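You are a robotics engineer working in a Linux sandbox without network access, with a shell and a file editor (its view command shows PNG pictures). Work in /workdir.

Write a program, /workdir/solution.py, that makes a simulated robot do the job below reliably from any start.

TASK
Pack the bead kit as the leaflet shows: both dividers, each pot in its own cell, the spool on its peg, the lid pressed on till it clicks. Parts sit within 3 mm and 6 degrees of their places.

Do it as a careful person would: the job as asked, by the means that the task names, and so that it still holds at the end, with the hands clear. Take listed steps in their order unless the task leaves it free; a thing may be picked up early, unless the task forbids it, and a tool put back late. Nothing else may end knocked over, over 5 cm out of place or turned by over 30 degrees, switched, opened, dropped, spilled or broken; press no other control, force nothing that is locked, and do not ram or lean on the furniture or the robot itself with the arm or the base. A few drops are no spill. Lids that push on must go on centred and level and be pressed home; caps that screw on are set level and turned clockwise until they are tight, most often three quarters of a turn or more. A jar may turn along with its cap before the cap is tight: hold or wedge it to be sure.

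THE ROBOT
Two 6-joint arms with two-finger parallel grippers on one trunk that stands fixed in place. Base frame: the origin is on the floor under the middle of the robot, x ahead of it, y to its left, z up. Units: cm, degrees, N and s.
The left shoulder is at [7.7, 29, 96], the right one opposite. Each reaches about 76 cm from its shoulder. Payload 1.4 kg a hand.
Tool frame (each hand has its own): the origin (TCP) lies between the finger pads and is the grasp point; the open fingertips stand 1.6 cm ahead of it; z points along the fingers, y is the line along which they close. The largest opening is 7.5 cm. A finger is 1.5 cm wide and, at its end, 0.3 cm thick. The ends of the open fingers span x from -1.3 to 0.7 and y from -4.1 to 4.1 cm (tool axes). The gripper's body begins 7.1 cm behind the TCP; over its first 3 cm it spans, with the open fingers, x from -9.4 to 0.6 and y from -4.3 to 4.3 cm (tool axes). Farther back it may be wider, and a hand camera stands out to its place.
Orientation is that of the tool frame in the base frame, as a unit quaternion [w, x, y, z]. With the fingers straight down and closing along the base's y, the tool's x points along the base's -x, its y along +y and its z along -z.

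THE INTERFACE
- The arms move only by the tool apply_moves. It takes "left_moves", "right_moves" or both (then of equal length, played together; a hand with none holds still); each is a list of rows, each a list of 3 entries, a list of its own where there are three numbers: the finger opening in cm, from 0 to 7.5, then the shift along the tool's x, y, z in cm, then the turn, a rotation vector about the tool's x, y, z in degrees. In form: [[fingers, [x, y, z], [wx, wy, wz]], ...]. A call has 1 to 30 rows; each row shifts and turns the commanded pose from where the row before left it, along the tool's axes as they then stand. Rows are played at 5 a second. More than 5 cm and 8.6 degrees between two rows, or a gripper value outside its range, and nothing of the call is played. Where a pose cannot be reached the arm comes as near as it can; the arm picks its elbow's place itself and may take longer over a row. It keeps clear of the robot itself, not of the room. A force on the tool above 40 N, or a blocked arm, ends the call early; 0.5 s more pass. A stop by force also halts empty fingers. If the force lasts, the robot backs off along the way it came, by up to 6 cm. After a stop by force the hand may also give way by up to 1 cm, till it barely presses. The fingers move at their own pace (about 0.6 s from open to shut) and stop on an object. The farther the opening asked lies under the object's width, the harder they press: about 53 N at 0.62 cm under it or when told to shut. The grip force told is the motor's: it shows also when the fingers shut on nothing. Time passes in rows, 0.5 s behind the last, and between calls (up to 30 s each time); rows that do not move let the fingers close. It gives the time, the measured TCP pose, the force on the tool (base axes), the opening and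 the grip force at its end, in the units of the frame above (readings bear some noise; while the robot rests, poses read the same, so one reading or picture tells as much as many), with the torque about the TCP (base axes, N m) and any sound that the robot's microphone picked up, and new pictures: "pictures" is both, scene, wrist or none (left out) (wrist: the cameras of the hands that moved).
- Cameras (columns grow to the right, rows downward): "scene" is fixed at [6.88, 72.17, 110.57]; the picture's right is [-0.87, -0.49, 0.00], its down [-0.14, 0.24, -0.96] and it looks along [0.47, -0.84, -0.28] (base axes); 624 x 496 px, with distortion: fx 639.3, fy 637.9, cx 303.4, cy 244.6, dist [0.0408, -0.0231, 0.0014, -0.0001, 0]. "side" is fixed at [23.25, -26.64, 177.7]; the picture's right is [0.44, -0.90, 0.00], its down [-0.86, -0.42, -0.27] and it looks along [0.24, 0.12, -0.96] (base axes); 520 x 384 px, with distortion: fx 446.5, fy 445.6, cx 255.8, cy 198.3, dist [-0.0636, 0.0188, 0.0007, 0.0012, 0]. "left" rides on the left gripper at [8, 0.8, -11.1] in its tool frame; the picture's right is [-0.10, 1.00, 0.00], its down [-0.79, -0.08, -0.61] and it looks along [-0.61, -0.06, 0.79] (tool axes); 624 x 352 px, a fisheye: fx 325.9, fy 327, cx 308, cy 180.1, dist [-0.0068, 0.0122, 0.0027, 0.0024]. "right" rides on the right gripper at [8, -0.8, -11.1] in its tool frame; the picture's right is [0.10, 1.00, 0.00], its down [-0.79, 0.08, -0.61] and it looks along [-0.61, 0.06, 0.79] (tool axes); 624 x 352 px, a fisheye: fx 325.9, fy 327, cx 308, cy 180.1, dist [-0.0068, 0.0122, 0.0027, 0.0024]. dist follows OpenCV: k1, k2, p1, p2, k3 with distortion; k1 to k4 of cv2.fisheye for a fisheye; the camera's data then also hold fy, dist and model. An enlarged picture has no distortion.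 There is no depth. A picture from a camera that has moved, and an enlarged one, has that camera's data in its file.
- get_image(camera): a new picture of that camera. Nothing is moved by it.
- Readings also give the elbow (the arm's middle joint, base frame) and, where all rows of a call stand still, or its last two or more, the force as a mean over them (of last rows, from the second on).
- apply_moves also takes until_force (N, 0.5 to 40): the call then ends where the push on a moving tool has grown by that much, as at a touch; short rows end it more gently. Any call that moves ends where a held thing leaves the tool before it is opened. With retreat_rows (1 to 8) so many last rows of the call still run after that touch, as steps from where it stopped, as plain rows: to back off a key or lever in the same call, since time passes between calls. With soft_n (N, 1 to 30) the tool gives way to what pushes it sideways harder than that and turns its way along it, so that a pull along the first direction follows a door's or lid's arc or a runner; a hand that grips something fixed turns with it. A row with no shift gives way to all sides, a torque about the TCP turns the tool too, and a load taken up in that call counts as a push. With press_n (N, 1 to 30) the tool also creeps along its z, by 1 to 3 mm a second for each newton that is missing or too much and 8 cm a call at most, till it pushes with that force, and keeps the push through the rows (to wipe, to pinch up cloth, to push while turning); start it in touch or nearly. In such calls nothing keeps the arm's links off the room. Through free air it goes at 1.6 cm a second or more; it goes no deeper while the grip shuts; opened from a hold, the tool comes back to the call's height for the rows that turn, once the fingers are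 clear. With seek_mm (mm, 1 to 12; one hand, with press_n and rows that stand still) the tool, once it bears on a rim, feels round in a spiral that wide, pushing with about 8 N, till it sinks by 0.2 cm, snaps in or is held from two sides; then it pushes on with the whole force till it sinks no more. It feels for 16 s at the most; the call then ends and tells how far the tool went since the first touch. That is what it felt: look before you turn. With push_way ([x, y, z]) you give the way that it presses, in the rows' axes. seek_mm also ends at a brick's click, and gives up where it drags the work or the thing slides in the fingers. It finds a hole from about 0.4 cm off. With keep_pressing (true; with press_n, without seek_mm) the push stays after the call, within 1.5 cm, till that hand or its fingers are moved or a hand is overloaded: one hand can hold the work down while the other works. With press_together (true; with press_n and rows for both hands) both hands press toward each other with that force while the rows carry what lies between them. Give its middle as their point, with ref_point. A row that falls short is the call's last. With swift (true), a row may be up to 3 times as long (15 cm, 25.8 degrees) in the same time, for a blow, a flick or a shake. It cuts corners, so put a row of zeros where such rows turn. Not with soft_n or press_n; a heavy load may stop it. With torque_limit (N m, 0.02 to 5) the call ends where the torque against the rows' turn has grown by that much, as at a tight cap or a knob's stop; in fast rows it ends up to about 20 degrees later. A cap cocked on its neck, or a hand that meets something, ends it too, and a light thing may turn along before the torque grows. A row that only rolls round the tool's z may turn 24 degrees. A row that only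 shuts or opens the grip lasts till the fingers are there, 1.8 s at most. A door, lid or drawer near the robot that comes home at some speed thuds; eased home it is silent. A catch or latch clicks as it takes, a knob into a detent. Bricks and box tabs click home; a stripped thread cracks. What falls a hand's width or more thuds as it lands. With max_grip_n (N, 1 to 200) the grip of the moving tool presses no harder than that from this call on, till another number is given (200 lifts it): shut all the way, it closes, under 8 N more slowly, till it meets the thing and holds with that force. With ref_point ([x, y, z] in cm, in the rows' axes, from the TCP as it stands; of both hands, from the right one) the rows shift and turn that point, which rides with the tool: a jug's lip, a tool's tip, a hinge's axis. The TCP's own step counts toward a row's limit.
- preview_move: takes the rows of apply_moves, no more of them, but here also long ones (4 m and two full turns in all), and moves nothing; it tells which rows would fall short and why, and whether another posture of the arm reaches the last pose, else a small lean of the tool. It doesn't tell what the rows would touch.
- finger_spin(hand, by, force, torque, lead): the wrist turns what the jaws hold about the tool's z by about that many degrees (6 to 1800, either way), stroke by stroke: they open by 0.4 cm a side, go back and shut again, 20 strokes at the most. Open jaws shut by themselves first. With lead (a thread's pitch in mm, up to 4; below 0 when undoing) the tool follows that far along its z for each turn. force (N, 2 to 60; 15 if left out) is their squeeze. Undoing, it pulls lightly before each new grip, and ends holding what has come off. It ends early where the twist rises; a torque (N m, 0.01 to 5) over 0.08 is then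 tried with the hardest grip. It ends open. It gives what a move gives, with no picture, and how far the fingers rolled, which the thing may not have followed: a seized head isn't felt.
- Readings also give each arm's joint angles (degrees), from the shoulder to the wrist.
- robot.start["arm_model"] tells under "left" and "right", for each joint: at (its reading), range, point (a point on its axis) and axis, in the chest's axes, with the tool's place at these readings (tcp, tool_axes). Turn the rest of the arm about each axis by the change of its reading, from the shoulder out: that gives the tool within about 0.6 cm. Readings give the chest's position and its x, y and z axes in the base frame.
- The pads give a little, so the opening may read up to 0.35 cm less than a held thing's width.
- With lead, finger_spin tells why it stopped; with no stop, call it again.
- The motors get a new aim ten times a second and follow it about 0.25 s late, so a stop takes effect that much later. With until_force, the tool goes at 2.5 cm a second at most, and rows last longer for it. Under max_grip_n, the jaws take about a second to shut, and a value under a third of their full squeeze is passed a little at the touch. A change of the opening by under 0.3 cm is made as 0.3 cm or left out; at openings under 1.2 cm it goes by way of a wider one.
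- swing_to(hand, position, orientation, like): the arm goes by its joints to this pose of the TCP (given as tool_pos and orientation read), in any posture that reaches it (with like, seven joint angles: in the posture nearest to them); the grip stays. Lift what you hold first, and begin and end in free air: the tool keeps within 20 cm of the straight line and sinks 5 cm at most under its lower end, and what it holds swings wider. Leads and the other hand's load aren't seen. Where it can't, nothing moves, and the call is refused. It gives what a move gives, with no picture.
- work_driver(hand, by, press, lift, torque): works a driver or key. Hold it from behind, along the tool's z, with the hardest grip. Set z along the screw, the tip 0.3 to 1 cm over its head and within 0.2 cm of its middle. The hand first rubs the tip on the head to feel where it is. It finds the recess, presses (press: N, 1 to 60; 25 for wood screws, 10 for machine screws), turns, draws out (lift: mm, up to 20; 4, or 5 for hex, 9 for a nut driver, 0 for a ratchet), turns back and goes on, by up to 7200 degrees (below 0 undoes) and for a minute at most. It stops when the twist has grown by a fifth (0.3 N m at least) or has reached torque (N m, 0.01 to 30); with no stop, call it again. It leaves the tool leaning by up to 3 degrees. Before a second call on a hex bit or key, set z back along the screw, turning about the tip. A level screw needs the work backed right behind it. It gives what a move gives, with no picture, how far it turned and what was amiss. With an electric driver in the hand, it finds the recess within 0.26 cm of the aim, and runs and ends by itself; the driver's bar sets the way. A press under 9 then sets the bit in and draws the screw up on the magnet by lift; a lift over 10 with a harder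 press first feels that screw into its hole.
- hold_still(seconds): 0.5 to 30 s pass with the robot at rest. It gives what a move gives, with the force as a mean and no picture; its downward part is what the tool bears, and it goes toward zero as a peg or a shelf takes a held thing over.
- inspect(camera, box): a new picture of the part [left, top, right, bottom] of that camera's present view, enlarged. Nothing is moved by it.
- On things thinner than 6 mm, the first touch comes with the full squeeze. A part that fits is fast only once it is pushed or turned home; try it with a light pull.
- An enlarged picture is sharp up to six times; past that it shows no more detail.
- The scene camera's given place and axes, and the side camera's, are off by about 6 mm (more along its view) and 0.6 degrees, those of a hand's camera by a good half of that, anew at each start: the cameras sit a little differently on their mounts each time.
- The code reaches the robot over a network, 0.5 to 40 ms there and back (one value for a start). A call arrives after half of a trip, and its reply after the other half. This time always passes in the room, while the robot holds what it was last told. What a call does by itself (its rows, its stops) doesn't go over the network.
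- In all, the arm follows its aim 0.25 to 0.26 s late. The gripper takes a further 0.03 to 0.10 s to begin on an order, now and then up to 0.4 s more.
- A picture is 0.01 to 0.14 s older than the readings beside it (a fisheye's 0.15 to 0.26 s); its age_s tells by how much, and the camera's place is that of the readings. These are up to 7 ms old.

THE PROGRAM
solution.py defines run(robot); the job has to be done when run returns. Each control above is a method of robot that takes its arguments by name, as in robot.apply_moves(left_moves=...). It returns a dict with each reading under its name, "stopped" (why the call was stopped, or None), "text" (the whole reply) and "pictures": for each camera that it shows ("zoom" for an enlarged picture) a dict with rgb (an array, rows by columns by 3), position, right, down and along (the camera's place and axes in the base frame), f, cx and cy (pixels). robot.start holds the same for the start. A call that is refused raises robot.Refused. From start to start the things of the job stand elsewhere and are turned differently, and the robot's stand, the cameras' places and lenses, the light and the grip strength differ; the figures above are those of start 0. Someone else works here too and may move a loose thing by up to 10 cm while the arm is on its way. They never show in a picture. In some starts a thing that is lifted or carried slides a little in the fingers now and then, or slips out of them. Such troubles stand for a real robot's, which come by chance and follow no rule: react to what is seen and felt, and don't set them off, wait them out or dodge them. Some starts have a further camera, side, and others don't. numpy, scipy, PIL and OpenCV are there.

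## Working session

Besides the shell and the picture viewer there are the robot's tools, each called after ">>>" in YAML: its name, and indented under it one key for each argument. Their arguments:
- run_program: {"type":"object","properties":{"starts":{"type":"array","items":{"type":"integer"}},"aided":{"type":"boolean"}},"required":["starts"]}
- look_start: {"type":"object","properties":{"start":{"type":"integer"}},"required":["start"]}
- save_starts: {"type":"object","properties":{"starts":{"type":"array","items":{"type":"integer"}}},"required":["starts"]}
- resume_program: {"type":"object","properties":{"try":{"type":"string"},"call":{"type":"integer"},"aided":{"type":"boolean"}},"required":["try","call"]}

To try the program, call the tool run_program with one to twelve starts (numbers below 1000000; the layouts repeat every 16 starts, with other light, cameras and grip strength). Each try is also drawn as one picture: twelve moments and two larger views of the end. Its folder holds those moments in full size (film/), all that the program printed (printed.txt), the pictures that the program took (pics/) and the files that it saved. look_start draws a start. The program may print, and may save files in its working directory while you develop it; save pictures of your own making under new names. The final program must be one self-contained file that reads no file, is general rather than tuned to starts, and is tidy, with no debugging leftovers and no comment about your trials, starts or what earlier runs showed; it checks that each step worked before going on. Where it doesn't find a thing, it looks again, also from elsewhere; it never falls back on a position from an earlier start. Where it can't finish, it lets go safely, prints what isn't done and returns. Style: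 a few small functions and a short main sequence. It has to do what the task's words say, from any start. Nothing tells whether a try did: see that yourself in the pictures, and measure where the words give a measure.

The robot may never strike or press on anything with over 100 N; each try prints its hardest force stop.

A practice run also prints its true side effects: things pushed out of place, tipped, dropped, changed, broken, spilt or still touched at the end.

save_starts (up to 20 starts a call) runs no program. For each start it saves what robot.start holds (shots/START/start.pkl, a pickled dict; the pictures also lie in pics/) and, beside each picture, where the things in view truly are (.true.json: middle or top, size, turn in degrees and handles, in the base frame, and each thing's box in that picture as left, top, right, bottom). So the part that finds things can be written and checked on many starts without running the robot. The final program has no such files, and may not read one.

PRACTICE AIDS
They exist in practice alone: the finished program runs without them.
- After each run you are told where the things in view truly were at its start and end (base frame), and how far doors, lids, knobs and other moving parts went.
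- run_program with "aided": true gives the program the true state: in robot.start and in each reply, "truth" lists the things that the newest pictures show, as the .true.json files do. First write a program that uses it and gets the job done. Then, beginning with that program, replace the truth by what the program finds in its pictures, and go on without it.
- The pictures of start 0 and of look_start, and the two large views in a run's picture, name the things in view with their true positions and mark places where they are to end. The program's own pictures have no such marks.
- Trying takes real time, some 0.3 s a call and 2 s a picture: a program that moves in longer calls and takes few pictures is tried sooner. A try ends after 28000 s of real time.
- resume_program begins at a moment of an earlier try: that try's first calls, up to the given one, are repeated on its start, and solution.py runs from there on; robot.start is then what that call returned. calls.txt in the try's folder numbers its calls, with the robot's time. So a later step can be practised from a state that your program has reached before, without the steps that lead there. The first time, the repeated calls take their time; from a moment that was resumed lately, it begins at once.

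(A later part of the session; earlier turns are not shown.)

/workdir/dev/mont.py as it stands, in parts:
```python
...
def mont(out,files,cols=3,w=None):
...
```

View /workdir/start0/pics/000_scene.png

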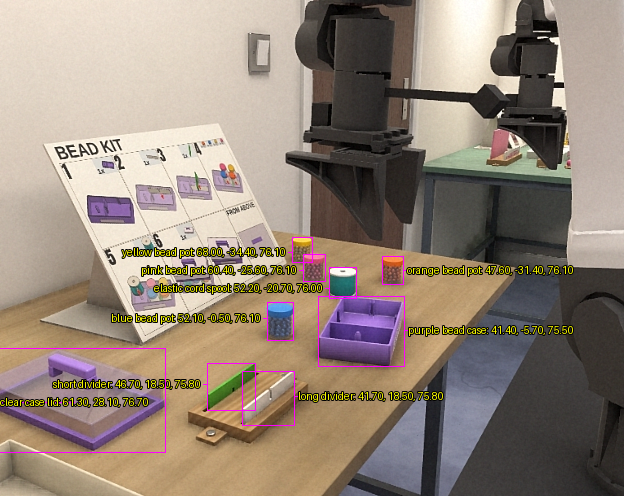

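View /workdir/dev/sheet_side.png

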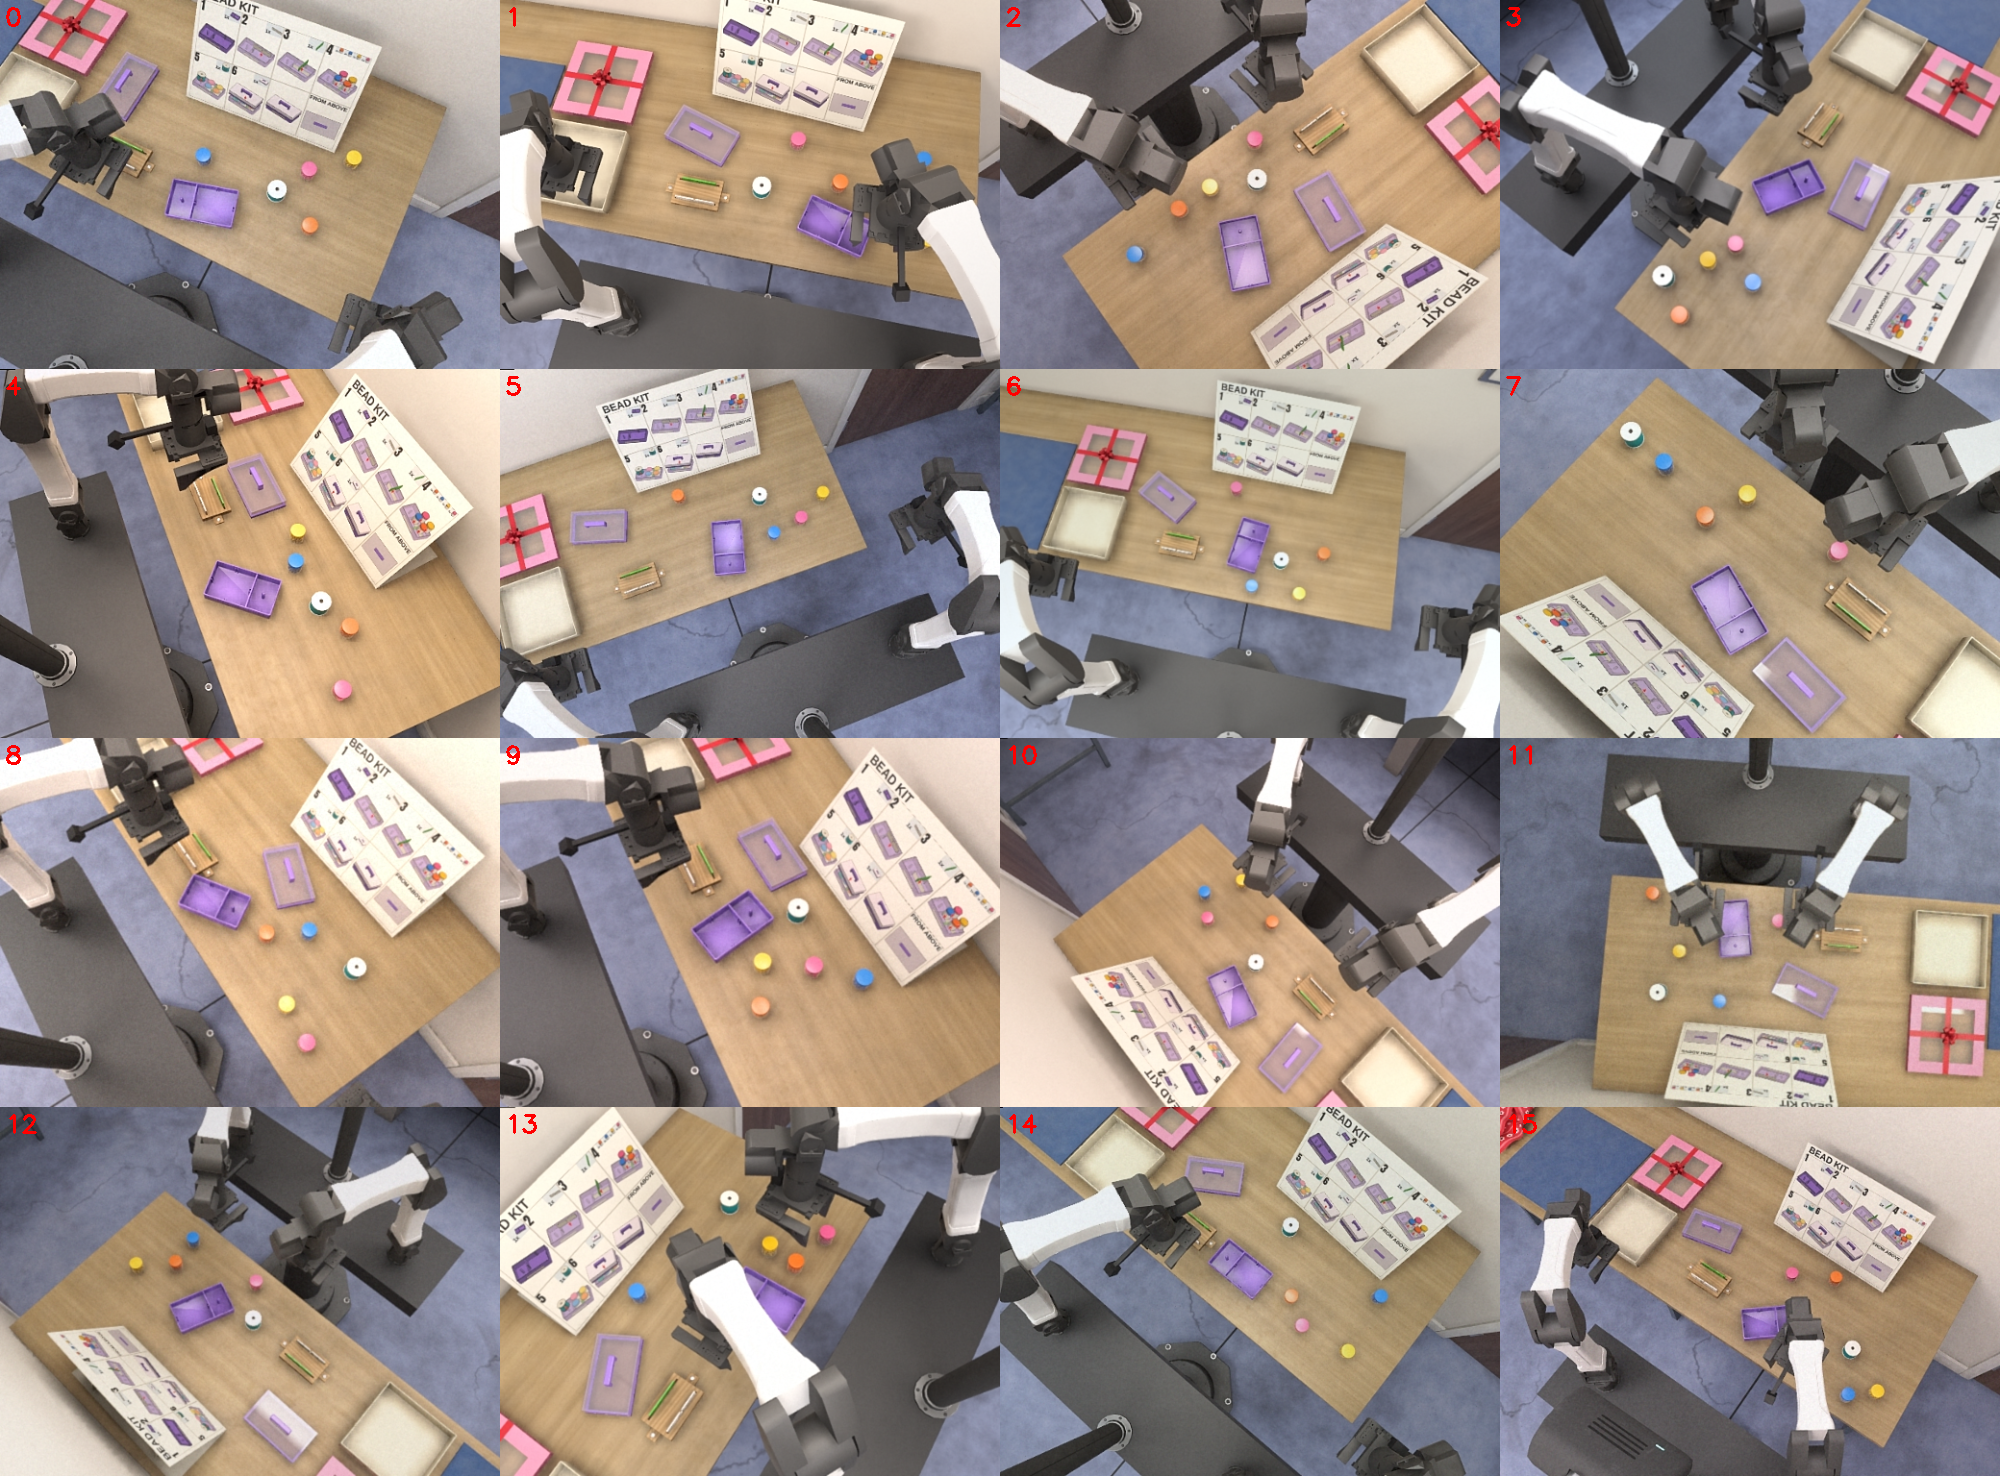

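View /workdir/dev/sheet_left.png

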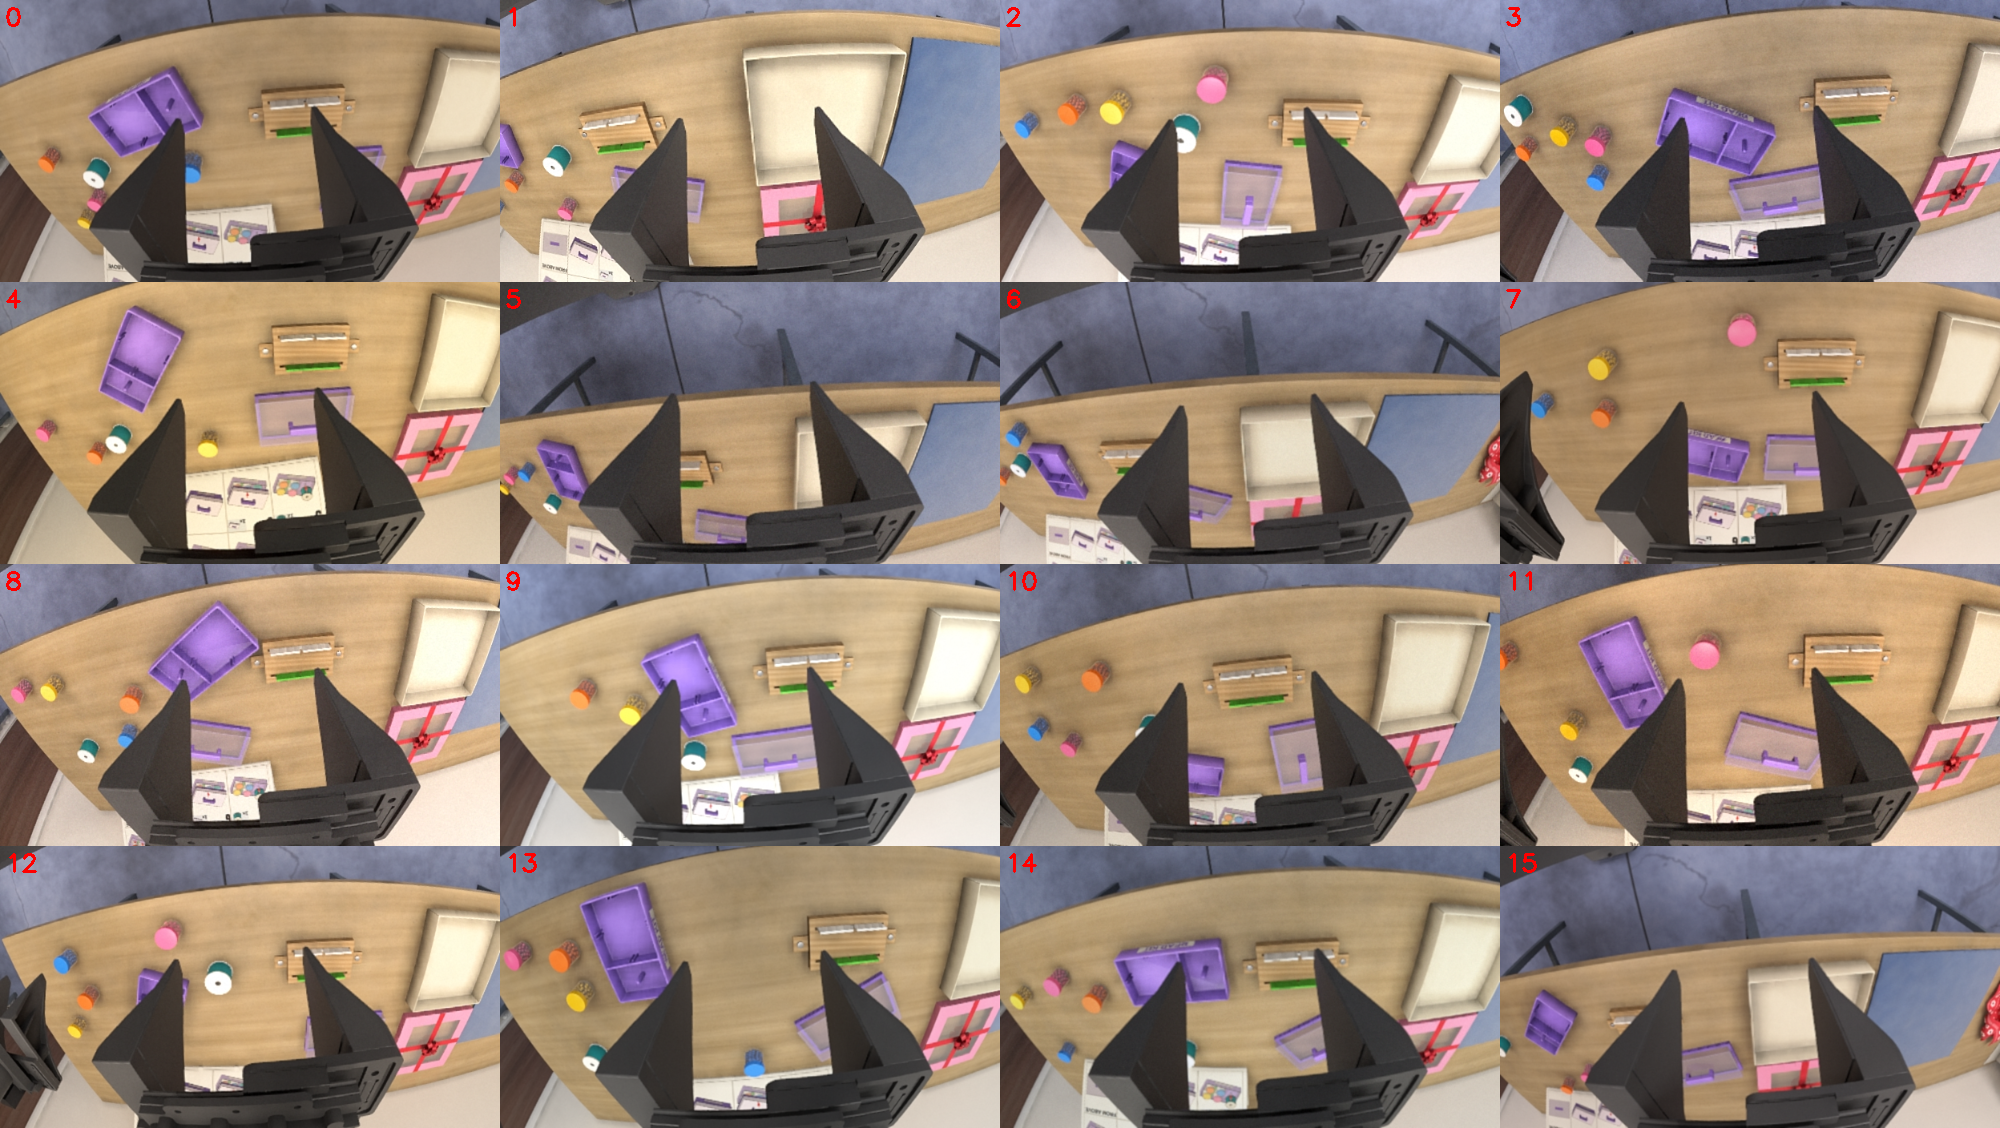

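```bash
cd /workdir; cat dev/tab.py; python3 dev/tab.py; python3 -c "
import json
print(json.load(open('shots/0/pics/000_side.true.json')))"; cat runs/008_start0/printed.txt | tail -30
```

```text
import json,pickle,glob,cv2,numpy as np,sys
for s in range(16):
    st=pickle.load(open(f'shots/{s}/start.pkl','rb'))
    T={}
    for f in glob.glob(f'shots/{s}/pics/*.true.json'):
        for t in json.load(open(f))['things']: T[t['name']]=t
    print('start',s,list(st['pictures']),st['left_tool_pos'],st['right_tool_pos'],st['chest position'], 'scene',st['pictures']['scene']['position'],st['pictures']['scene']['f'], 'side', st['pictures']['side']['position'] if 'side' in st['pictures'] else None)
    for n in sorted(T):
        t=T[n];print('    ',n,t['centre'],t['size'],t['yaw'],{k:v for k,v in t.items() if k not in('name','centre','size','yaw','box','tilt','foot_top_z')})
for cam in ['scene','side','left','right']:
    ims=[]
    for s in range(16):
        st=pickle.load(open(f'shots/{s}/start.pkl','rb'))
        im=st['pictures'][cam]['rgb'][:,:,::-1].copy() if cam in st['pictures'] else np.zeros((384,520,3),np.uint8)
        im=cv2.resize(im,(500,int(500*{'scene':496/624,'side':384/520}.get(cam,352/624))))
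        cv2.putText(im,str(s),(5,25),0,0.8,(0,0,255),2)
        ims.append(im)
    cv2.imwrite(f'dev/sheet_{cam}.png',np.vstack([np.hstack(ims[i*4:i*4+4]) for i in range(4)]))
start 0 ['scene', 'right', 'left', 'side'] [31.26, 12.16, 96.34] [24.62, -48.17, 96.17] [-0.01, -0.03, 95.99] scene [  6.88  72.17 110.57] 639.3 side [ 23.25 -26.64 177.7 ]
     blue bead pot [52.1, -0.5, 76.1] [3.8, 3.8, 4.2] 0.0 {}
     clear case lid [61.3, 28.1, 76.7] [17.2, 10.0, 5.4] 179.0 {}
     elastic cord spool [52.2, -20.7, 76.0] [4.6, 4.6, 4.0] -84.0 {}
     long divider [41.7, 18.5, 75.8] [9.9, 0.3, 2.4] -90.0 {}
     orange bead pot [47.6, -31.4, 76.1] [3.8, 3.8, 4.2] -56.0 {}
     pink bead pot [60.4, -25.6, 76.1] [3.8, 3.8, 4.2] -76.0 {}
     purple bead case [41.4, -5.7, 75.5] [16.6, 9.4, 3.0] -75.0 {}
     short divider [46.7, 18.5, 75.8] [8.7, 0.3, 2.4] -90.0 {}
     yellow bead pot [68.0, -34.4, 76.1] [3.8, 3.8, 4.2] 159.0 {}
start 1 ['scene', 'right', 'left', 'side'] [27.27, 44.64, 96.15] [28.85, -16.7, 99.36] [-0.0, -0.02, 96.01] scene [  7.31 165.04 116.27] 670.2 side [ 10.7    4.19 178.75]
     blue bead pot [57.9, -31.2, 76.1] [3.8, 3.8, 4.2] -150.0 {}
     clear case lid [54.5, 25.7, 76.7] [17.2, 10.0, 5.4] 72.0 {}
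     elastic cord spool [43.1, 7.8, 76.0] [4.6, 4.6, 4.0] -77.0 {}
     gift box [40.2, 55.5, 76.0] [21.6, 21.6, 4.0] -90.0 {}
     long divider [36.7, 23.5, 75.8] [9.9, 0.3, 2.4] -90.0 {}
     orange bead pot [47.7, -11.1, 76.1] [3.8, 3.8, 4.2] -103.0 {}
     pink bead pot [57.1, 0.9, 76.1] [3.8, 3.8, 4.2] -141.0 {}
     purple bead case [36.9, -11.7, 75.5] [16.6, 9.4, 3.0] 76.0 {}
     short divider [41.7, 23.5, 75.8] [8.7, 0.3, 2.4] -90.0 {}
     yellow bead pot [37.4, -33.6, 76.1] [3.8, 3.8, 4.2] -118.0 {}
start 2 ['scene', 'right', 'left', 'side'] [30.12, 13.59, 96.35] [29.48, -16.11, 98.68] [0.02, 0.0, 95.98] scene [ 35.39  74.62 117.14] 600.0 side [ 57.61 -10.92 172.53]
     blue bead pot [41.5, -31.4, 76.1] [3.8, 3.8, 4.2] 163.0 {}
     clear case lid [61.4, 11.7, 76.7] [17.2, 10.0, 5.4] 172.0 {}
     elastic cord spool [44.8, 2.3, 76.0] [4.6, 4.6, 4.0] 24.0 {}
     long divider [41.7, 23.5, 75.8] [9.9, 0.3, 2.4] -90.0 {}
     orange bead pot [39.1, -16.8, 76.1] [3.8, 3.8, 4.2] -151.0 {}
     pink bead pot [36.6, 8.0, 76.1] [3.8, 3.8, 4.2] 14.0 {}
     purple bead case [56.8, -10.8, 75.5] [16.6, 9.4, 3.0] -26.0 {}
     short divider [46.7, 23.5, 75.8] [8.7, 0.3, 2.4] -90.0 {}
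     yellow bead pot [39.4, -7.8, 76.1] [3.8, 3.8, 4.2] -10.0 {}
start 3 ['scene', 'right', 'left', 'side'] [32.17, 9.47, 96.44] [32.84, -22.14, 98.34] [-0.02, -0.01, 96.0] scene [ 12.14  72.22 105.72] 619.1 side [ 61.11 -37.32 171.57]
     blue bead pot [53.7, -23.6, 76.1] [3.8, 3.8, 4.2] 95.0 {}
     clear case lid [63.0, 11.2, 76.7] [17.2, 10.0, 5.4] 96.0 {}
     elastic cord spool [35.8, -34.4, 76.0] [4.6, 4.6, 4.0] -3.0 {}
     long divider [41.7, 23.5, 75.8] [9.9, 0.3, 2.4] -90.0 {}
     orange bead pot [44.4, -39.0, 76.1] [3.8, 3.8, 4.2] -68.0 {}
     pink bead pot [45.1, -18.4, 76.1] [3.8, 3.8, 4.2] 68.0 {}
     purple bead case [47.2, 1.9, 75.5] [16.6, 9.4, 3.0] -122.0 {}
     short divider [46.7, 23.5, 75.8] [8.7, 0.3, 2.4] -90.0 {}
     yellow bead pot [42.0, -25.3, 76.1] [3.8, 3.8, 4.2] 5.0 {}
start 4 ['scene', 'right', 'left', 'side'] [30.99, 24.64, 101.75] [29.77, -40.25, 95.79] [-0.01, -0.01, 96.0] scene [ -8.1   71.16 112.73] 629.8 side [ 23.94 -30.61 173.36]
     blue bead pot [52.1, 6.8, 76.1] [3.8, 3.8, 4.2] -29.0 {}
     clear case lid [52.2, 32.5, 76.7] [17.2, 10.0, 5.4] 91.0 {}
     elastic cord spool [53.4, -4.7, 76.0] [4.6, 4.6, 4.0] 8.0 {}
     long divider [36.7, 33.5, 75.8] [9.9, 0.3, 2.4] -90.0 {}
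     orange bead pot [56.8, -12.6, 76.1] [3.8, 3.8, 4.2] 47.0 {}
     pink bead pot [49.0, -24.4, 76.1] [3.8, 3.8, 4.2] 25.0 {}
     purple bead case [37.9, 5.5, 75.5] [16.6, 9.4, 3.0] 140.0 {}
     short divider [41.7, 33.5, 75.8] [8.7, 0.3, 2.4] -90.0 {}
     yellow bead pot [56.0, 14.3, 76.1] [3.8, 3.8, 4.2] -85.0 {}
start 5 ['scene', 'right', 'left', 'side'] [22.93, 50.3, 96.21] [28.76, -42.15, 95.96] [0.0, -0.01, 96.01] scene [ 29.62  92.82 127.4 ] 670.2 side [ 23.93   8.39 186.14]
     blue bead pot [48.9, -10.3, 76.1] [3.8, 3.8, 4.2] -66.0 {}
     clear case lid [69.7, 40.5, 76.7] [17.2, 10.0, 5.4] 73.0 {}
     elastic cord spool [61.8, -10.4, 76.0] [4.6, 4.6, 4.0] -160.0 {}
     gift box [50.2, 65.5, 76.0] [21.6, 21.6, 4.0] -90.0 {}
     long divider [46.7, 33.5, 75.8] [9.9, 0.3, 2.4] -90.0 {}
     orange bead pot [70.3, 13.7, 76.1] [3.8, 3.8, 4.2] 39.0 {}
     pink bead pot [50.6, -19.9, 76.1] [3.8, 3.8, 4.2] 101.0 {}
     purple bead case [49.6, 4.3, 75.5] [16.6, 9.4, 3.0] -15.0 {}
     short divider [51.7, 33.5, 75.8] [8.7, 0.3, 2.4] -90.0 {}
     yellow bead pot [56.0, -29.3, 76.1] [3.8, 3.8, 4.2] 41.0 {}
start 6 ['scene', 'right', 'left', 'side'] [23.86, 49.35, 96.3] [28.48, -43.06, 98.55] [0.01, 0.01, 96.01] scene [ 75.8  -80.4  130.91] 670.2 side [ 18.06   0.52 185.42]
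     blue bead pot [39.9, 2.8, 76.1] [3.8, 3.8, 4.2] 112.0 {}
     clear case lid [64.7, 36.5, 76.7] [17.2, 10.0, 5.4] -118.0 {}
     elastic cord spool [49.9, -4.6, 76.0] [4.6, 4.6, 4.0] -70.0 {}
     gift box [50.2, 60.5, 76.0] [21.6, 21.6, 4.0] -90.0 {}
     long divider [46.7, 28.5, 75.8] [9.9, 0.3, 2.4] -90.0 {}
     orange bead pot [54.6, -17.4, 76.1] [3.8, 3.8, 4.2] -3.0 {}
     pink bead pot [71.5, 14.2, 76.1] [3.8, 3.8, 4.2] -37.0 {}
     purple bead case [53.2, 6.4, 75.5] [16.6, 9.4, 3.0] 173.0 {}
     short divider [51.7, 28.5, 75.8] [8.7, 0.3, 2.4] -90.0 {}
     yellow bead pot [40.4, -11.7, 76.1] [3.8, 3.8, 4.2] 43.0 {}
start 7 ['scene', 'right', 'left', 'side'] [30.25, 13.92, 100.04] [26.8, -6.06, 99.88] [-0.02, -0.01, 95.98] scene [ -4.02 -76.78 117.21] 642.7 side [ 62.55  11.78 174.99]
     blue bead pot [41.4, -29.2, 76.1] [3.8, 3.8, 4.2] 112.0 {}
     clear case lid [59.4, 23.4, 76.7] [17.2, 10.0, 5.4] 84.0 {}
     elastic cord spool [40.7, -39.9, 76.0] [4.6, 4.6, 4.0] 59.0 {}
     long divider [36.7, 23.5, 75.8] [9.9, 0.3, 2.4] -90.0 {}
     orange bead pot [44.9, -14.1, 76.1] [3.8, 3.8, 4.2] -65.0 {}
     pink bead pot [32.7, 12.6, 76.1] [3.8, 3.8, 4.2] 117.0 {}
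     purple bead case [56.8, 2.7, 75.5] [16.6, 9.4, 3.0] -110.0 {}
     short divider [41.7, 23.5, 75.8] [8.7, 0.3, 2.4] -90.0 {}
     yellow bead pot [35.3, -10.3, 76.1] [3.8, 3.8, 4.2] 58.0 {}
start 8 ['scene', 'right', 'left', 'side'] [29.84, 25.58, 101.67] [29.48, -40.84, 95.95] [0.02, 0.01, 95.99] scene [ 11.07 109.4  133.08] 670.2 side [ 22.62 -23.63 174.43]
     blue bead pot [55.9, -2.8, 76.1] [3.8, 3.8, 4.2] 134.0 {}
     clear case lid [61.3, 13.5, 76.7] [17.2, 10.0, 5.4] -111.0 {}
     elastic cord spool [59.7, -16.7, 76.0] [4.6, 4.6, 4.0] -50.0 {}
     long divider [41.7, 33.5, 75.8] [9.9, 0.3, 2.4] -90.0 {}
     orange bead pot [46.7, 2.5, 76.1] [3.8, 3.8, 4.2] 36.0 {}
     pink bead pot [39.3, -24.3, 76.1] [3.8, 3.8, 4.2] 101.0 {}
     purple bead case [40.8, 17.5, 75.5] [16.6, 9.4, 3.0] 123.0 {}
     short divider [46.7, 33.5, 75.8] [8.7, 0.3, 2.4] -90.0 {}
     yellow bead pot [40.5, -14.7, 76.1] [3.8, 3.8, 4.2] -149.0 {}
start 9 ['scene', 'right', 'left', 'side'] [30.7, 24.96, 98.47] [29.95, -39.36, 95.95] [-0.01, 0.0, 96.0] scene [  8.06  75.95 110.59] 627.8 side [ 29.26 -24.53 174.31]
     blue bead pot [65.2, -8.7, 76.1] [3.8, 3.8, 4.2] -141.0 {}
     clear case lid [62.2, 28.6, 76.7] [17.2, 10.0, 5.4] 93.0 {}
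     elastic cord spool [60.3, 11.9, 76.0] [4.6, 4.6, 4.0] 174.0 {}
     long divider [41.7, 33.5, 75.8] [9.9, 0.3, 2.4] -90.0 {}
     orange bead pot [42.4, -4.6, 76.1] [3.8, 3.8, 4.2] -83.0 {}
     pink bead pot [56.8, -1.7, 76.1] [3.8, 3.8, 4.2] -72.0 {}
     purple bead case [45.4, 15.3, 75.5] [16.6, 9.4, 3.0] -168.0 {}
     short divider [46.7, 33.5, 75.8] [8.7, 0.3, 2.4] -90.0 {}
     yellow bead pot [47.2, 4.0, 76.1] [3.8, 3.8, 4.2] -64.0 {}
start 10 ['scene', 'right', 'left', 'side'] [31.43, 23.47, 99.01] [32.03, -9.17, 96.39] [-0.01, 0.01, 95.98] scene [ 12.48 -73.08 105.27] 670.2 side [ 64.48  14.18 173.65]
     blue bead pot [47.4, -24.3, 76.1] [3.8, 3.8, 4.2] -17.0 {}
     clear case lid [61.9, 30.8, 76.7] [17.2, 10.0, 5.4] 5.0 {}
     elastic cord spool [50.7, 3.9, 76.0] [4.6, 4.6, 4.0] 21.0 {}
     gift box [45.2, 55.5, 76.0] [21.6, 21.6, 4.0] -90.0 {}
     long divider [41.7, 23.5, 75.8] [9.9, 0.3, 2.4] -90.0 {}
     orange bead pot [38.2, -2.1, 76.1] [3.8, 3.8, 4.2] 6.0 {}
     pink bead pot [52.4, -16.8, 76.1] [3.8, 3.8, 4.2] -94.0 {}
     purple bead case [62.8, 6.5, 75.5] [16.6, 9.4, 3.0] 73.0 {}
     short divider [46.7, 23.5, 75.8] [8.7, 0.3, 2.4] -90.0 {}
     yellow bead pot [35.7, -19.1, 76.1] [3.8, 3.8, 4.2] -1.0 {}
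start 11 ['scene', 'right', 'left', 'side'] [30.16, 14.31, 96.4] [31.41, -11.32, 96.39] [0.01, -0.02, 96.0] scene [  4.64 -75.99 118.98] 613.1 side [ 48.56   0.76 215.16]
     blue bead pot [60.3, -6.0, 76.1] [3.8, 3.8, 4.2] -97.0 {}
     clear case lid [55.4, 18.7, 76.7] [17.2, 10.0, 5.4] 68.0 {}
     elastic cord spool [59.2, -24.2, 76.0] [4.6, 4.6, 4.0] 113.0 {}
     long divider [36.7, 28.5, 75.8] [9.9, 0.3, 2.4] -90.0 {}
     orange bead pot [30.3, -28.2, 76.1] [3.8, 3.8, 4.2] 92.0 {}
     pink bead pot [35.7, 9.2, 76.1] [3.8, 3.8, 4.2] -143.0 {}
     purple bead case [38.9, -3.5, 75.5] [16.6, 9.4, 3.0] -172.0 {}
     short divider [41.7, 28.5, 75.8] [8.7, 0.3, 2.4] -90.0 {}
     yellow bead pot [46.8, -18.9, 76.1] [3.8, 3.8, 4.2] 164.0 {}
start 12 ['scene', 'right', 'left', 'side'] [29.07, 16.32, 102.6] [31.6, -10.48, 96.35] [-0.0, -0.01, 96.0] scene [ 14.03  78.47 126.91] 660.5 side [ 81.38  40.38 203.62]
     blue bead pot [38.1, -20.7, 76.1] [3.8, 3.8, 4.2] 137.0 {}
     clear case lid [62.7, 35.2, 76.7] [17.2, 10.0, 5.4] 90.0 {}
     elastic cord spool [45.4, 10.4, 76.0] [4.6, 4.6, 4.0] -39.0 {}
     long divider [41.7, 28.5, 75.8] [9.9, 0.3, 2.4] -90.0 {}
     orange bead pot [47.4, -18.9, 76.1] [3.8, 3.8, 4.2] -47.0 {}
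     pink bead pot [36.2, 3.3, 76.1] [3.8, 3.8, 4.2] -41.0 {}
     purple bead case [52.4, -3.2, 75.5] [16.6, 9.4, 3.0] -23.0 {}
     short divider [46.7, 28.5, 75.8] [8.7, 0.3, 2.4] -90.0 {}
     yellow bead pot [55.7, -27.2, 76.1] [3.8, 3.8, 4.2] 116.0 {}
start 13 ['scene', 'right', 'left', 'side'] [30.3, 13.96, 96.38] [31.22, -11.51, 99.39] [0.01, 0.0, 96.01] scene [  3.8  113.72 129.8 ] 670.2 side [ 18.4   32.54 169.97]
     blue bead pot [61.0, 12.2, 76.1] [3.8, 3.8, 4.2] 130.0 {}
     clear case lid [54.0, 30.0, 76.7] [17.2, 10.0, 5.4] 119.0 {}
     elastic cord spool [57.2, -20.6, 76.0] [4.6, 4.6, 4.0] -174.0 {}
     long divider [36.7, 28.5, 75.8] [9.9, 0.3, 2.4] -90.0 {}
     orange bead pot [34.2, -14.4, 76.1] [3.8, 3.8, 4.2] -57.0 {}
     pink bead pot [31.8, -25.4, 76.1] [3.8, 3.8, 4.2] -16.0 {}
     purple bead case [35.4, -2.7, 75.5] [16.6, 9.4, 3.0] -179.0 {}
     short divider [41.7, 28.5, 75.8] [8.7, 0.3, 2.4] -90.0 {}
     yellow bead pot [41.8, -15.0, 76.1] [3.8, 3.8, 4.2] 137.0 {}
start 14 ['scene', 'right', 'left', 'side'] [35.19, 17.71, 96.39] [27.16, -45.36, 99.39] [-0.01, -0.01, 96.01] scene [-21.26  98.76 123.3 ] 670.2 side [ 29.57 -13.85 182.5 ]
     blue bead pot [67.5, -30.9, 76.1] [3.8, 3.8, 4.2] 177.0 {}
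     clear case lid [65.6, 29.4, 76.7] [17.2, 10.0, 5.4] -58.0 {}
     elastic cord spool [67.4, 1.4, 76.0] [4.6, 4.6, 4.0] 95.0 {}
     long divider [46.7, 23.5, 75.8] [9.9, 0.3, 2.4] -90.0 {}
     orange bead pot [51.4, -11.7, 76.1] [3.8, 3.8, 4.2] -54.0 {}
     pink bead pot [46.9, -19.1, 76.1] [3.8, 3.8, 4.2] 151.0 {}
     purple bead case [48.6, 4.4, 75.5] [16.6, 9.4, 3.0] -90.0 {}
     short divider [51.7, 23.5, 75.8] [8.7, 0.3, 2.4] -90.0 {}
     yellow bead pot [49.5, -33.1, 76.1] [3.8, 3.8, 4.2] -76.0 {}
start 15 ['scene', 'right', 'left', 'side'] [24.37, 48.51, 99.52] [32.1, -8.89, 96.39] [0.01, -0.01, 96.02] scene [ -17.3  -138.78  144.74] 670.2 side [  5.77 -14.93 211.94]
     blue bead pot [41.5, -25.8, 76.1] [3.8, 3.8, 4.2] 101.0 {}
     clear case lid [63.3, 37.6, 76.7] [17.2, 10.0, 5.4] 102.0 {}
     elastic cord spool [53.9, -20.1, 76.0] [4.6, 4.6, 4.0] -30.0 {}
     gift box [50.2, 60.5, 76.0] [21.6, 21.6, 4.0] -90.0 {}
     long divider [46.7, 28.5, 75.8] [9.9, 0.3, 2.4] -90.0 {}
     orange bead pot [70.8, -4.5, 76.1] [3.8, 3.8, 4.2] 35.0 {}
     pink bead pot [64.3, 7.4, 76.1] [3.8, 3.8, 4.2] 131.0 {}
     purple bead case [47.5, 4.5, 75.5] [16.6, 9.4, 3.0] 130.0 {}
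     short divider [51.7, 28.5, 75.8] [8.7, 0.3, 2.4] -90.0 {}
     yellow bead pot [47.0, -32.2, 76.1] [3.8, 3.8, 4.2] 101.0 {}
{'time_s': 0.0, 'things': [{'name': 'purple bead case', 'centre': [41.4, -5.7, 75.5], 'size': [16.6, 9.4, 3.0], 'yaw': -75.0, 'tilt': 0, 'foot_top_z': [74.0, 77.0], 'box': [171, 185, 249, 239]}, {'name': 'long divider', 'centre': [41.7, 18.5, 75.8], 'size': [9.9, 0.3, 2.4], 'yaw': -90.0, 'tilt': 0, 'foot_top_z': [74.6, 77.0], 'box': [131, 171, 142, 179]}, {'name': 'short divider', 'centre': [46.7, 18.5, 75.8], 'size': [8.7, 0.3, 2.4], 'yaw': -90.0, 'tilt': 0, 'foot_top_z': [74.6, 77.0], 'box': [117, 142, 150, 160]}, {'name': 'pink bead pot', 'centre': [60.4, -25.6, 76.1], 'size': [3.8, 3.8, 4.2], 'yaw': -76.0, 'tilt': 0, 'foot_top_z': [74.0, 78.2], 'box': [312, 168, 330, 188]}, {'name': 'yellow bead pot', 'centre': [68.0, -34.4, 76.1], 'size': [3.8, 3.8, 4.2], 'yaw': 159.0, 'tilt': 0, 'foot_top_z': [74.0, 78.2], 'box': [357, 156, 376, 176]}, {'name': 'blue bead pot', 'centre': [52.1, -0.5, 76.1], 'size': [3.8, 3.8, 4.2], 'yaw': 0.0, 'tilt': 0, 'foot_top_z': [74.0, 78.2], 'box': [203, 154, 221, 173]}, {'name': 'orange bead pot', 'centre': [47.6, -31.4, 76.1], 'size': [3.8, 3.8, 4.2], 'yaw': -56.0, 'tilt': 0, 'foot_top_z': [74.0, 78.2], 'box': [313, 226, 331, 245]}, {'name': 'elastic cord spool', 'centre': [52.2, -20.7, 76.0], 'size': [4.6, 4.6, 4.0], 'yaw': -84.0, 'tilt': 0, 'foot_top_z': [74.0, 78.0], 'box': [277, 187, 298, 210]}, {'name': 'clear case lid', 'centre': [61.3, 28.1, 76.7], 'size': [17.2, 10.0, 5.4], 'yaw': 179.0, 'tilt': 0, 'foot_top_z': [74.0, 79.4], 'box': [101, 53, 166, 127]}]}
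```

```bash
cd /workdir; cat > dev/t8.py <<'E'
import sys,glob;sys.path.insert(0,'dev')
from vis import *;from mont import mont
for f in ['runs/004_start0','runs/006_start0']:
    L=pickle.load(open(f+'/log.pkl','rb'));print([(i,l['tag'],l['cam'],l['pic']['rgb'].shape[:2]) for i,l in enumerate(L)])
def tab(rgb):
    hsv=cv2.cvtColor(rgb.astype(np.float32),cv2.COLOR_RGB2HSV)
    m=(hsv[...,0]>18)&(hsv[...,0]<55)&(hsv[...,1]>.25)&(hsv[...,1]<.65)&(hsv[...,2]>70)
    t=np.median(rgb[m],0);return t[0],t[1]/t[0],t[2]/t[0],m.mean()
for s in (0,3,13):
    L=pickle.load(open(f'runs/008_start{s}/log.pkl','rb'))
    st=L[-1]['start']
    print(s,[np.array(tab(p['rgb'])) for p in st.get('pictures',{}).values()])
    print(np.array([tab(l['pic']['rgb']) for l in L[:-1] if l['side']=='left']).T)
p=L[0]['pic'];print({k:v for k,v in p.items() if k!='rgb'})
L=pickle.load(open('runs/004_start0/log.pkl','rb'))+pickle.load(open('runs/006_start0/log.pkl','rb'))
mont('dev/a.png',[l['pic']['rgb'][:,:,::-1] for l in L if l['pic']['rgb'].shape[0]==624][:20],5,380)
E
python3 dev/t8.py
```

```text
[(0, 'c', 'right', (352, 624)), (1, 'c', 'right', (624, 624)), (2, 'c', 'right', (352, 624)), (3, 'c', 'right', (624, 624)), (4, 'c', 'right', (352, 624)), (5, 'c', 'right', (624, 624)), (6, 'c', 'right', (352, 624)), (7, 'c', 'right', (624, 624)), (8, 'c', 'right', (352, 624)), (9, 'c', 'right', (624, 624)), (10, 'c', 'right', (352, 624)), (11, 'c', 'right', (624, 624)), (12, 'g', 'right', (352, 624)), (13, 'g', 'right', (624, 624)), (14, 'g', 'right', (352, 624)), (15, 'g', 'right', (624, 624)), (16, 'g', 'right', (352, 624)), (17, 'g', 'right', (624, 624)), (18, 'g', 'right', (352, 624)), (19, 'g', 'right', (624, 624)), (20, 'g', 'right', (352, 624)), (21, 'g', 'right', (624, 624)), (22, 's', 'scene',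 (497, 624))]
[(0, 'case', 'right', (624, 624)), (1, 'case', 'right', (624, 624)), (2, 'case', 'right', (624, 624)), (3, 'case', 'right', (624, 624)), (4, 'case', 'right', (624, 624)), (5, 'case', 'right', (624, 624)), (6, 'case', 'right', (624, 624)), (7, 'case', 'right', (624, 624)), (8, 'case', 'right', (624, 624)), (9, 'case', 'right', (624, 624)), (10, 'case', 'right', (624, 624)), (11, 'spool', 'right', (352, 624)), (12, 'spool', 'right', (624, 624)), (13, 'spool', 'right', (352, 624)), (14, 'spool', 'right', (624, 624)), (15, 'rack', 'left', (352, 624)), (16, 'rack', 'left', (624, 624)), (17, 'rack', 'left', (352, 624)), (18, 'rack', 'left', (624, 624)), (19, 'lid', 'left', (352, 624)), (20, 'lid', 'left', (624, 624)), (21, 'lid', 'left', (352, 624)), (22, 'lid', 'left', (624, 624)), (23, 'lid', 'scene', (497, 624)), (24, 'lid', 'scene', (497, 624)), (25, 'lid', 'side', (385, 520)), (26, 'rack', 'scene', (497, 624)), (27, 'pot', 'scene', (497, 624)), (28, 'spool', 'scene', (497, 624))]
0 [array([176.  ,   0.83,   0.6 ,   0.24]), array([177.  ,   0.89,   0.69,   0.23]), array([176.  ,   0.82,   0.6 ,   0.45]), array([180.  ,   0.86,   0.66,   0.28])]
[[181.   167.   181.   182.   167.   177.   174.   173.   166.   191.   175.   171.   188.   197.   186.  ]
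 [  0.82   0.82   0.82   0.82   0.83   0.82   0.83   0.83   0.83   0.83   0.83   0.82   0.82   0.83   0.83]
 [  0.6    0.59   0.6    0.6    0.6    0.6    0.6    0.6    0.6    0.61   0.61   0.6    0.6    0.61   0.59]
 [  0.59   0.63   0.6    0.57   0.6    0.57   0.56   0.64   0.55   0.62   0.62   0.55   0.64   0.66   0.05]]
3 [array([175.  ,   0.85,   0.65,   0.21]), array([179.  ,   0.84,   0.64,   0.4 ]), array([179.  ,   0.85,   0.66,   0.43]), array([176.  ,   0.87,   0.7 ,   0.27])]
[[180.   176.   193.   171.   174.   172.   151.   176.   170.   168.   169.   172.   175.   155.   173.  ]
 [  0.84   0.84   0.84   0.84   0.85   0.84   0.84   0.85   0.84   0.84   0.85   0.84   0.85   0.85   0.86]
 [  0.67   0.65   0.65   0.65   0.67   0.66   0.65   0.65   0.65   0.66   0.66   0.66   0.65   0.66   0.66]
 [  0.66   0.67   0.7    0.62   0.65   0.6    0.67   0.64   0.51   0.6    0.64   0.57   0.66   0.62   0.11]]
13 [array([175.  ,   0.83,   0.59,   0.2 ]), array([147.  ,   0.83,   0.6 ,   0.44]), array([169.  ,   0.86,   0.64,   0.51]), array([180.  ,   0.84,   0.62,   0.27])]
[[165.   175.   179.   172.   162.   177.   183.   151.   162.   168.   160.   185.   179.   174.   187.  ]
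 [  0.86   0.86   0.86   0.87   0.86   0.87   0.86   0.86   0.86   0.86   0.85   0.86   0.86   0.86   0.83]
 [  0.64   0.63   0.64   0.66   0.64   0.67   0.66   0.64   0.64   0.64   0.63   0.64   0.65   0.65   0.59]
 [  0.64   0.63   0.59   0.54   0.51   0.62   0.5    0.57   0.58   0.5    0.52   0.54   0.58   0.53   0.4 ]]
{'position': array([26.  , 18.31, 99.96]), 'right': array([ 1.  , -0.01,  0.02]), 'down': array([-0.02, -0.65,  0.76]), 'along': array([ 0.  , -0.76, -0.65]), 'f': 735.1, 'cx': 47.8, 'cy': 479.0, 'age_s': 0.215}
```

View /workdir/dev/a.png

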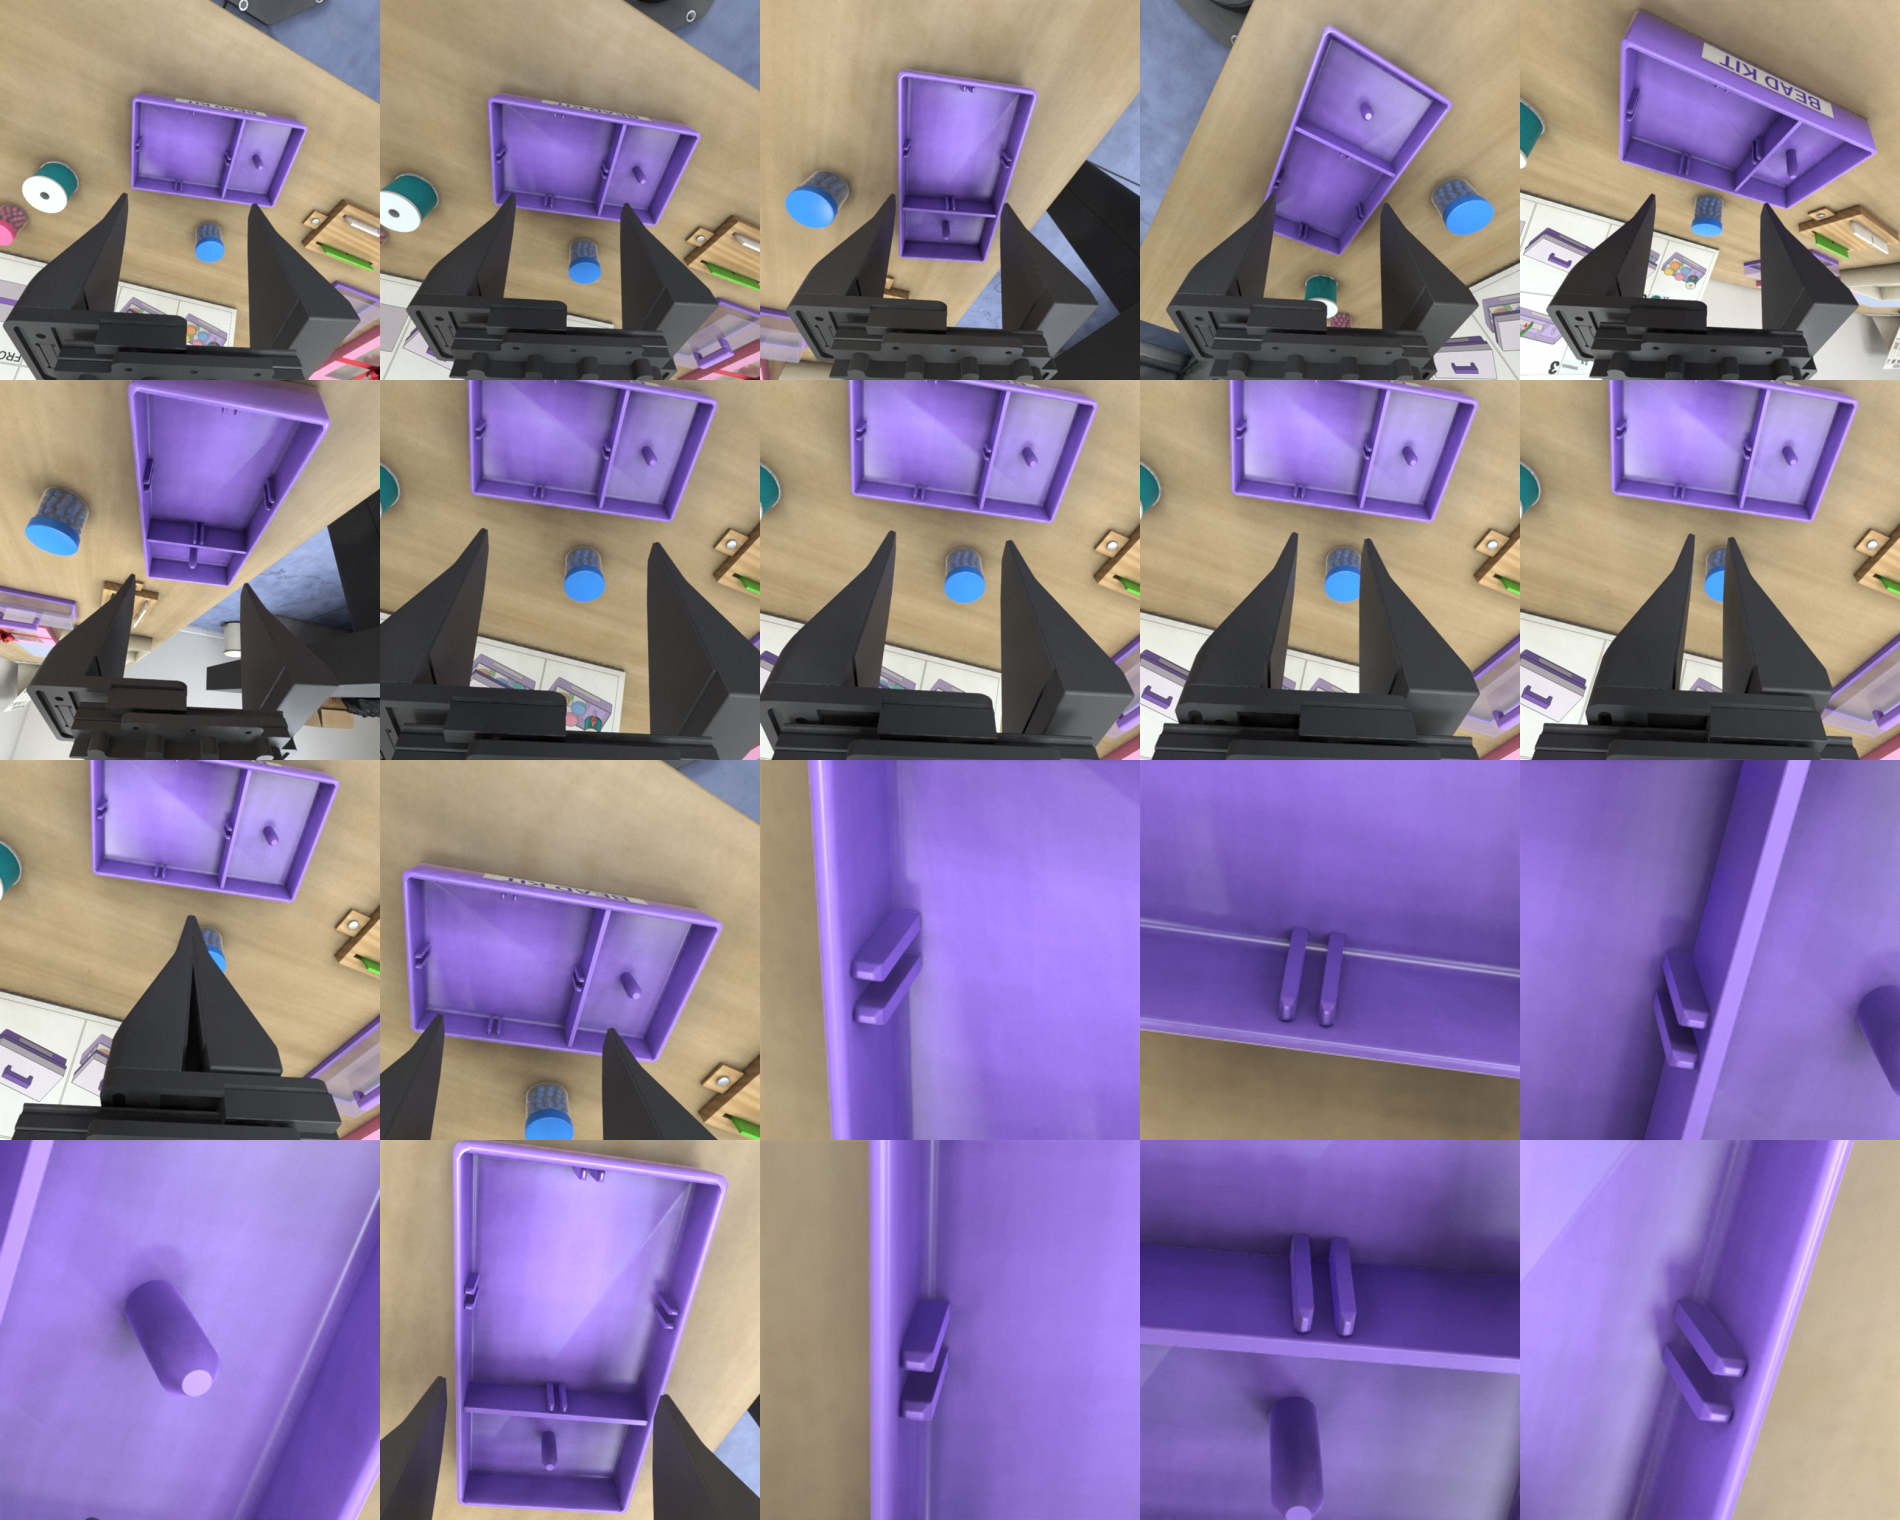

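```bash
cd /workdir; cat > dev/t8.py <<'E'
import sys,glob;sys.path.insert(0,'dev')
from vis import *;from mont import mont
L=pickle.load(open('runs/006_start0/log.pkl','rb'))
mont('dev/a.png',[L[i]['pic']['rgb'][:,:,::-1] for i in (12,14,16,18,20,22,23,26,27)],3,560)
np.set_printoptions(precision=6);p=L[12]['pic'];print({k:v for k,v in p.items() if k!='rgb'})
E
python3 dev/t8.py
```

```text
{'position': array([ 39.76, -20.79,  92.87]), 'right': array([-0.1073,  0.9936, -0.0344]), 'down': array([0.4438, 0.0789, 0.8927]), 'along': array([ 0.8897,  0.0805, -0.4494]), 'f': 1033.8, 'cx': 284.8, 'cy': 655.7, 'age_s': 0.191}
```

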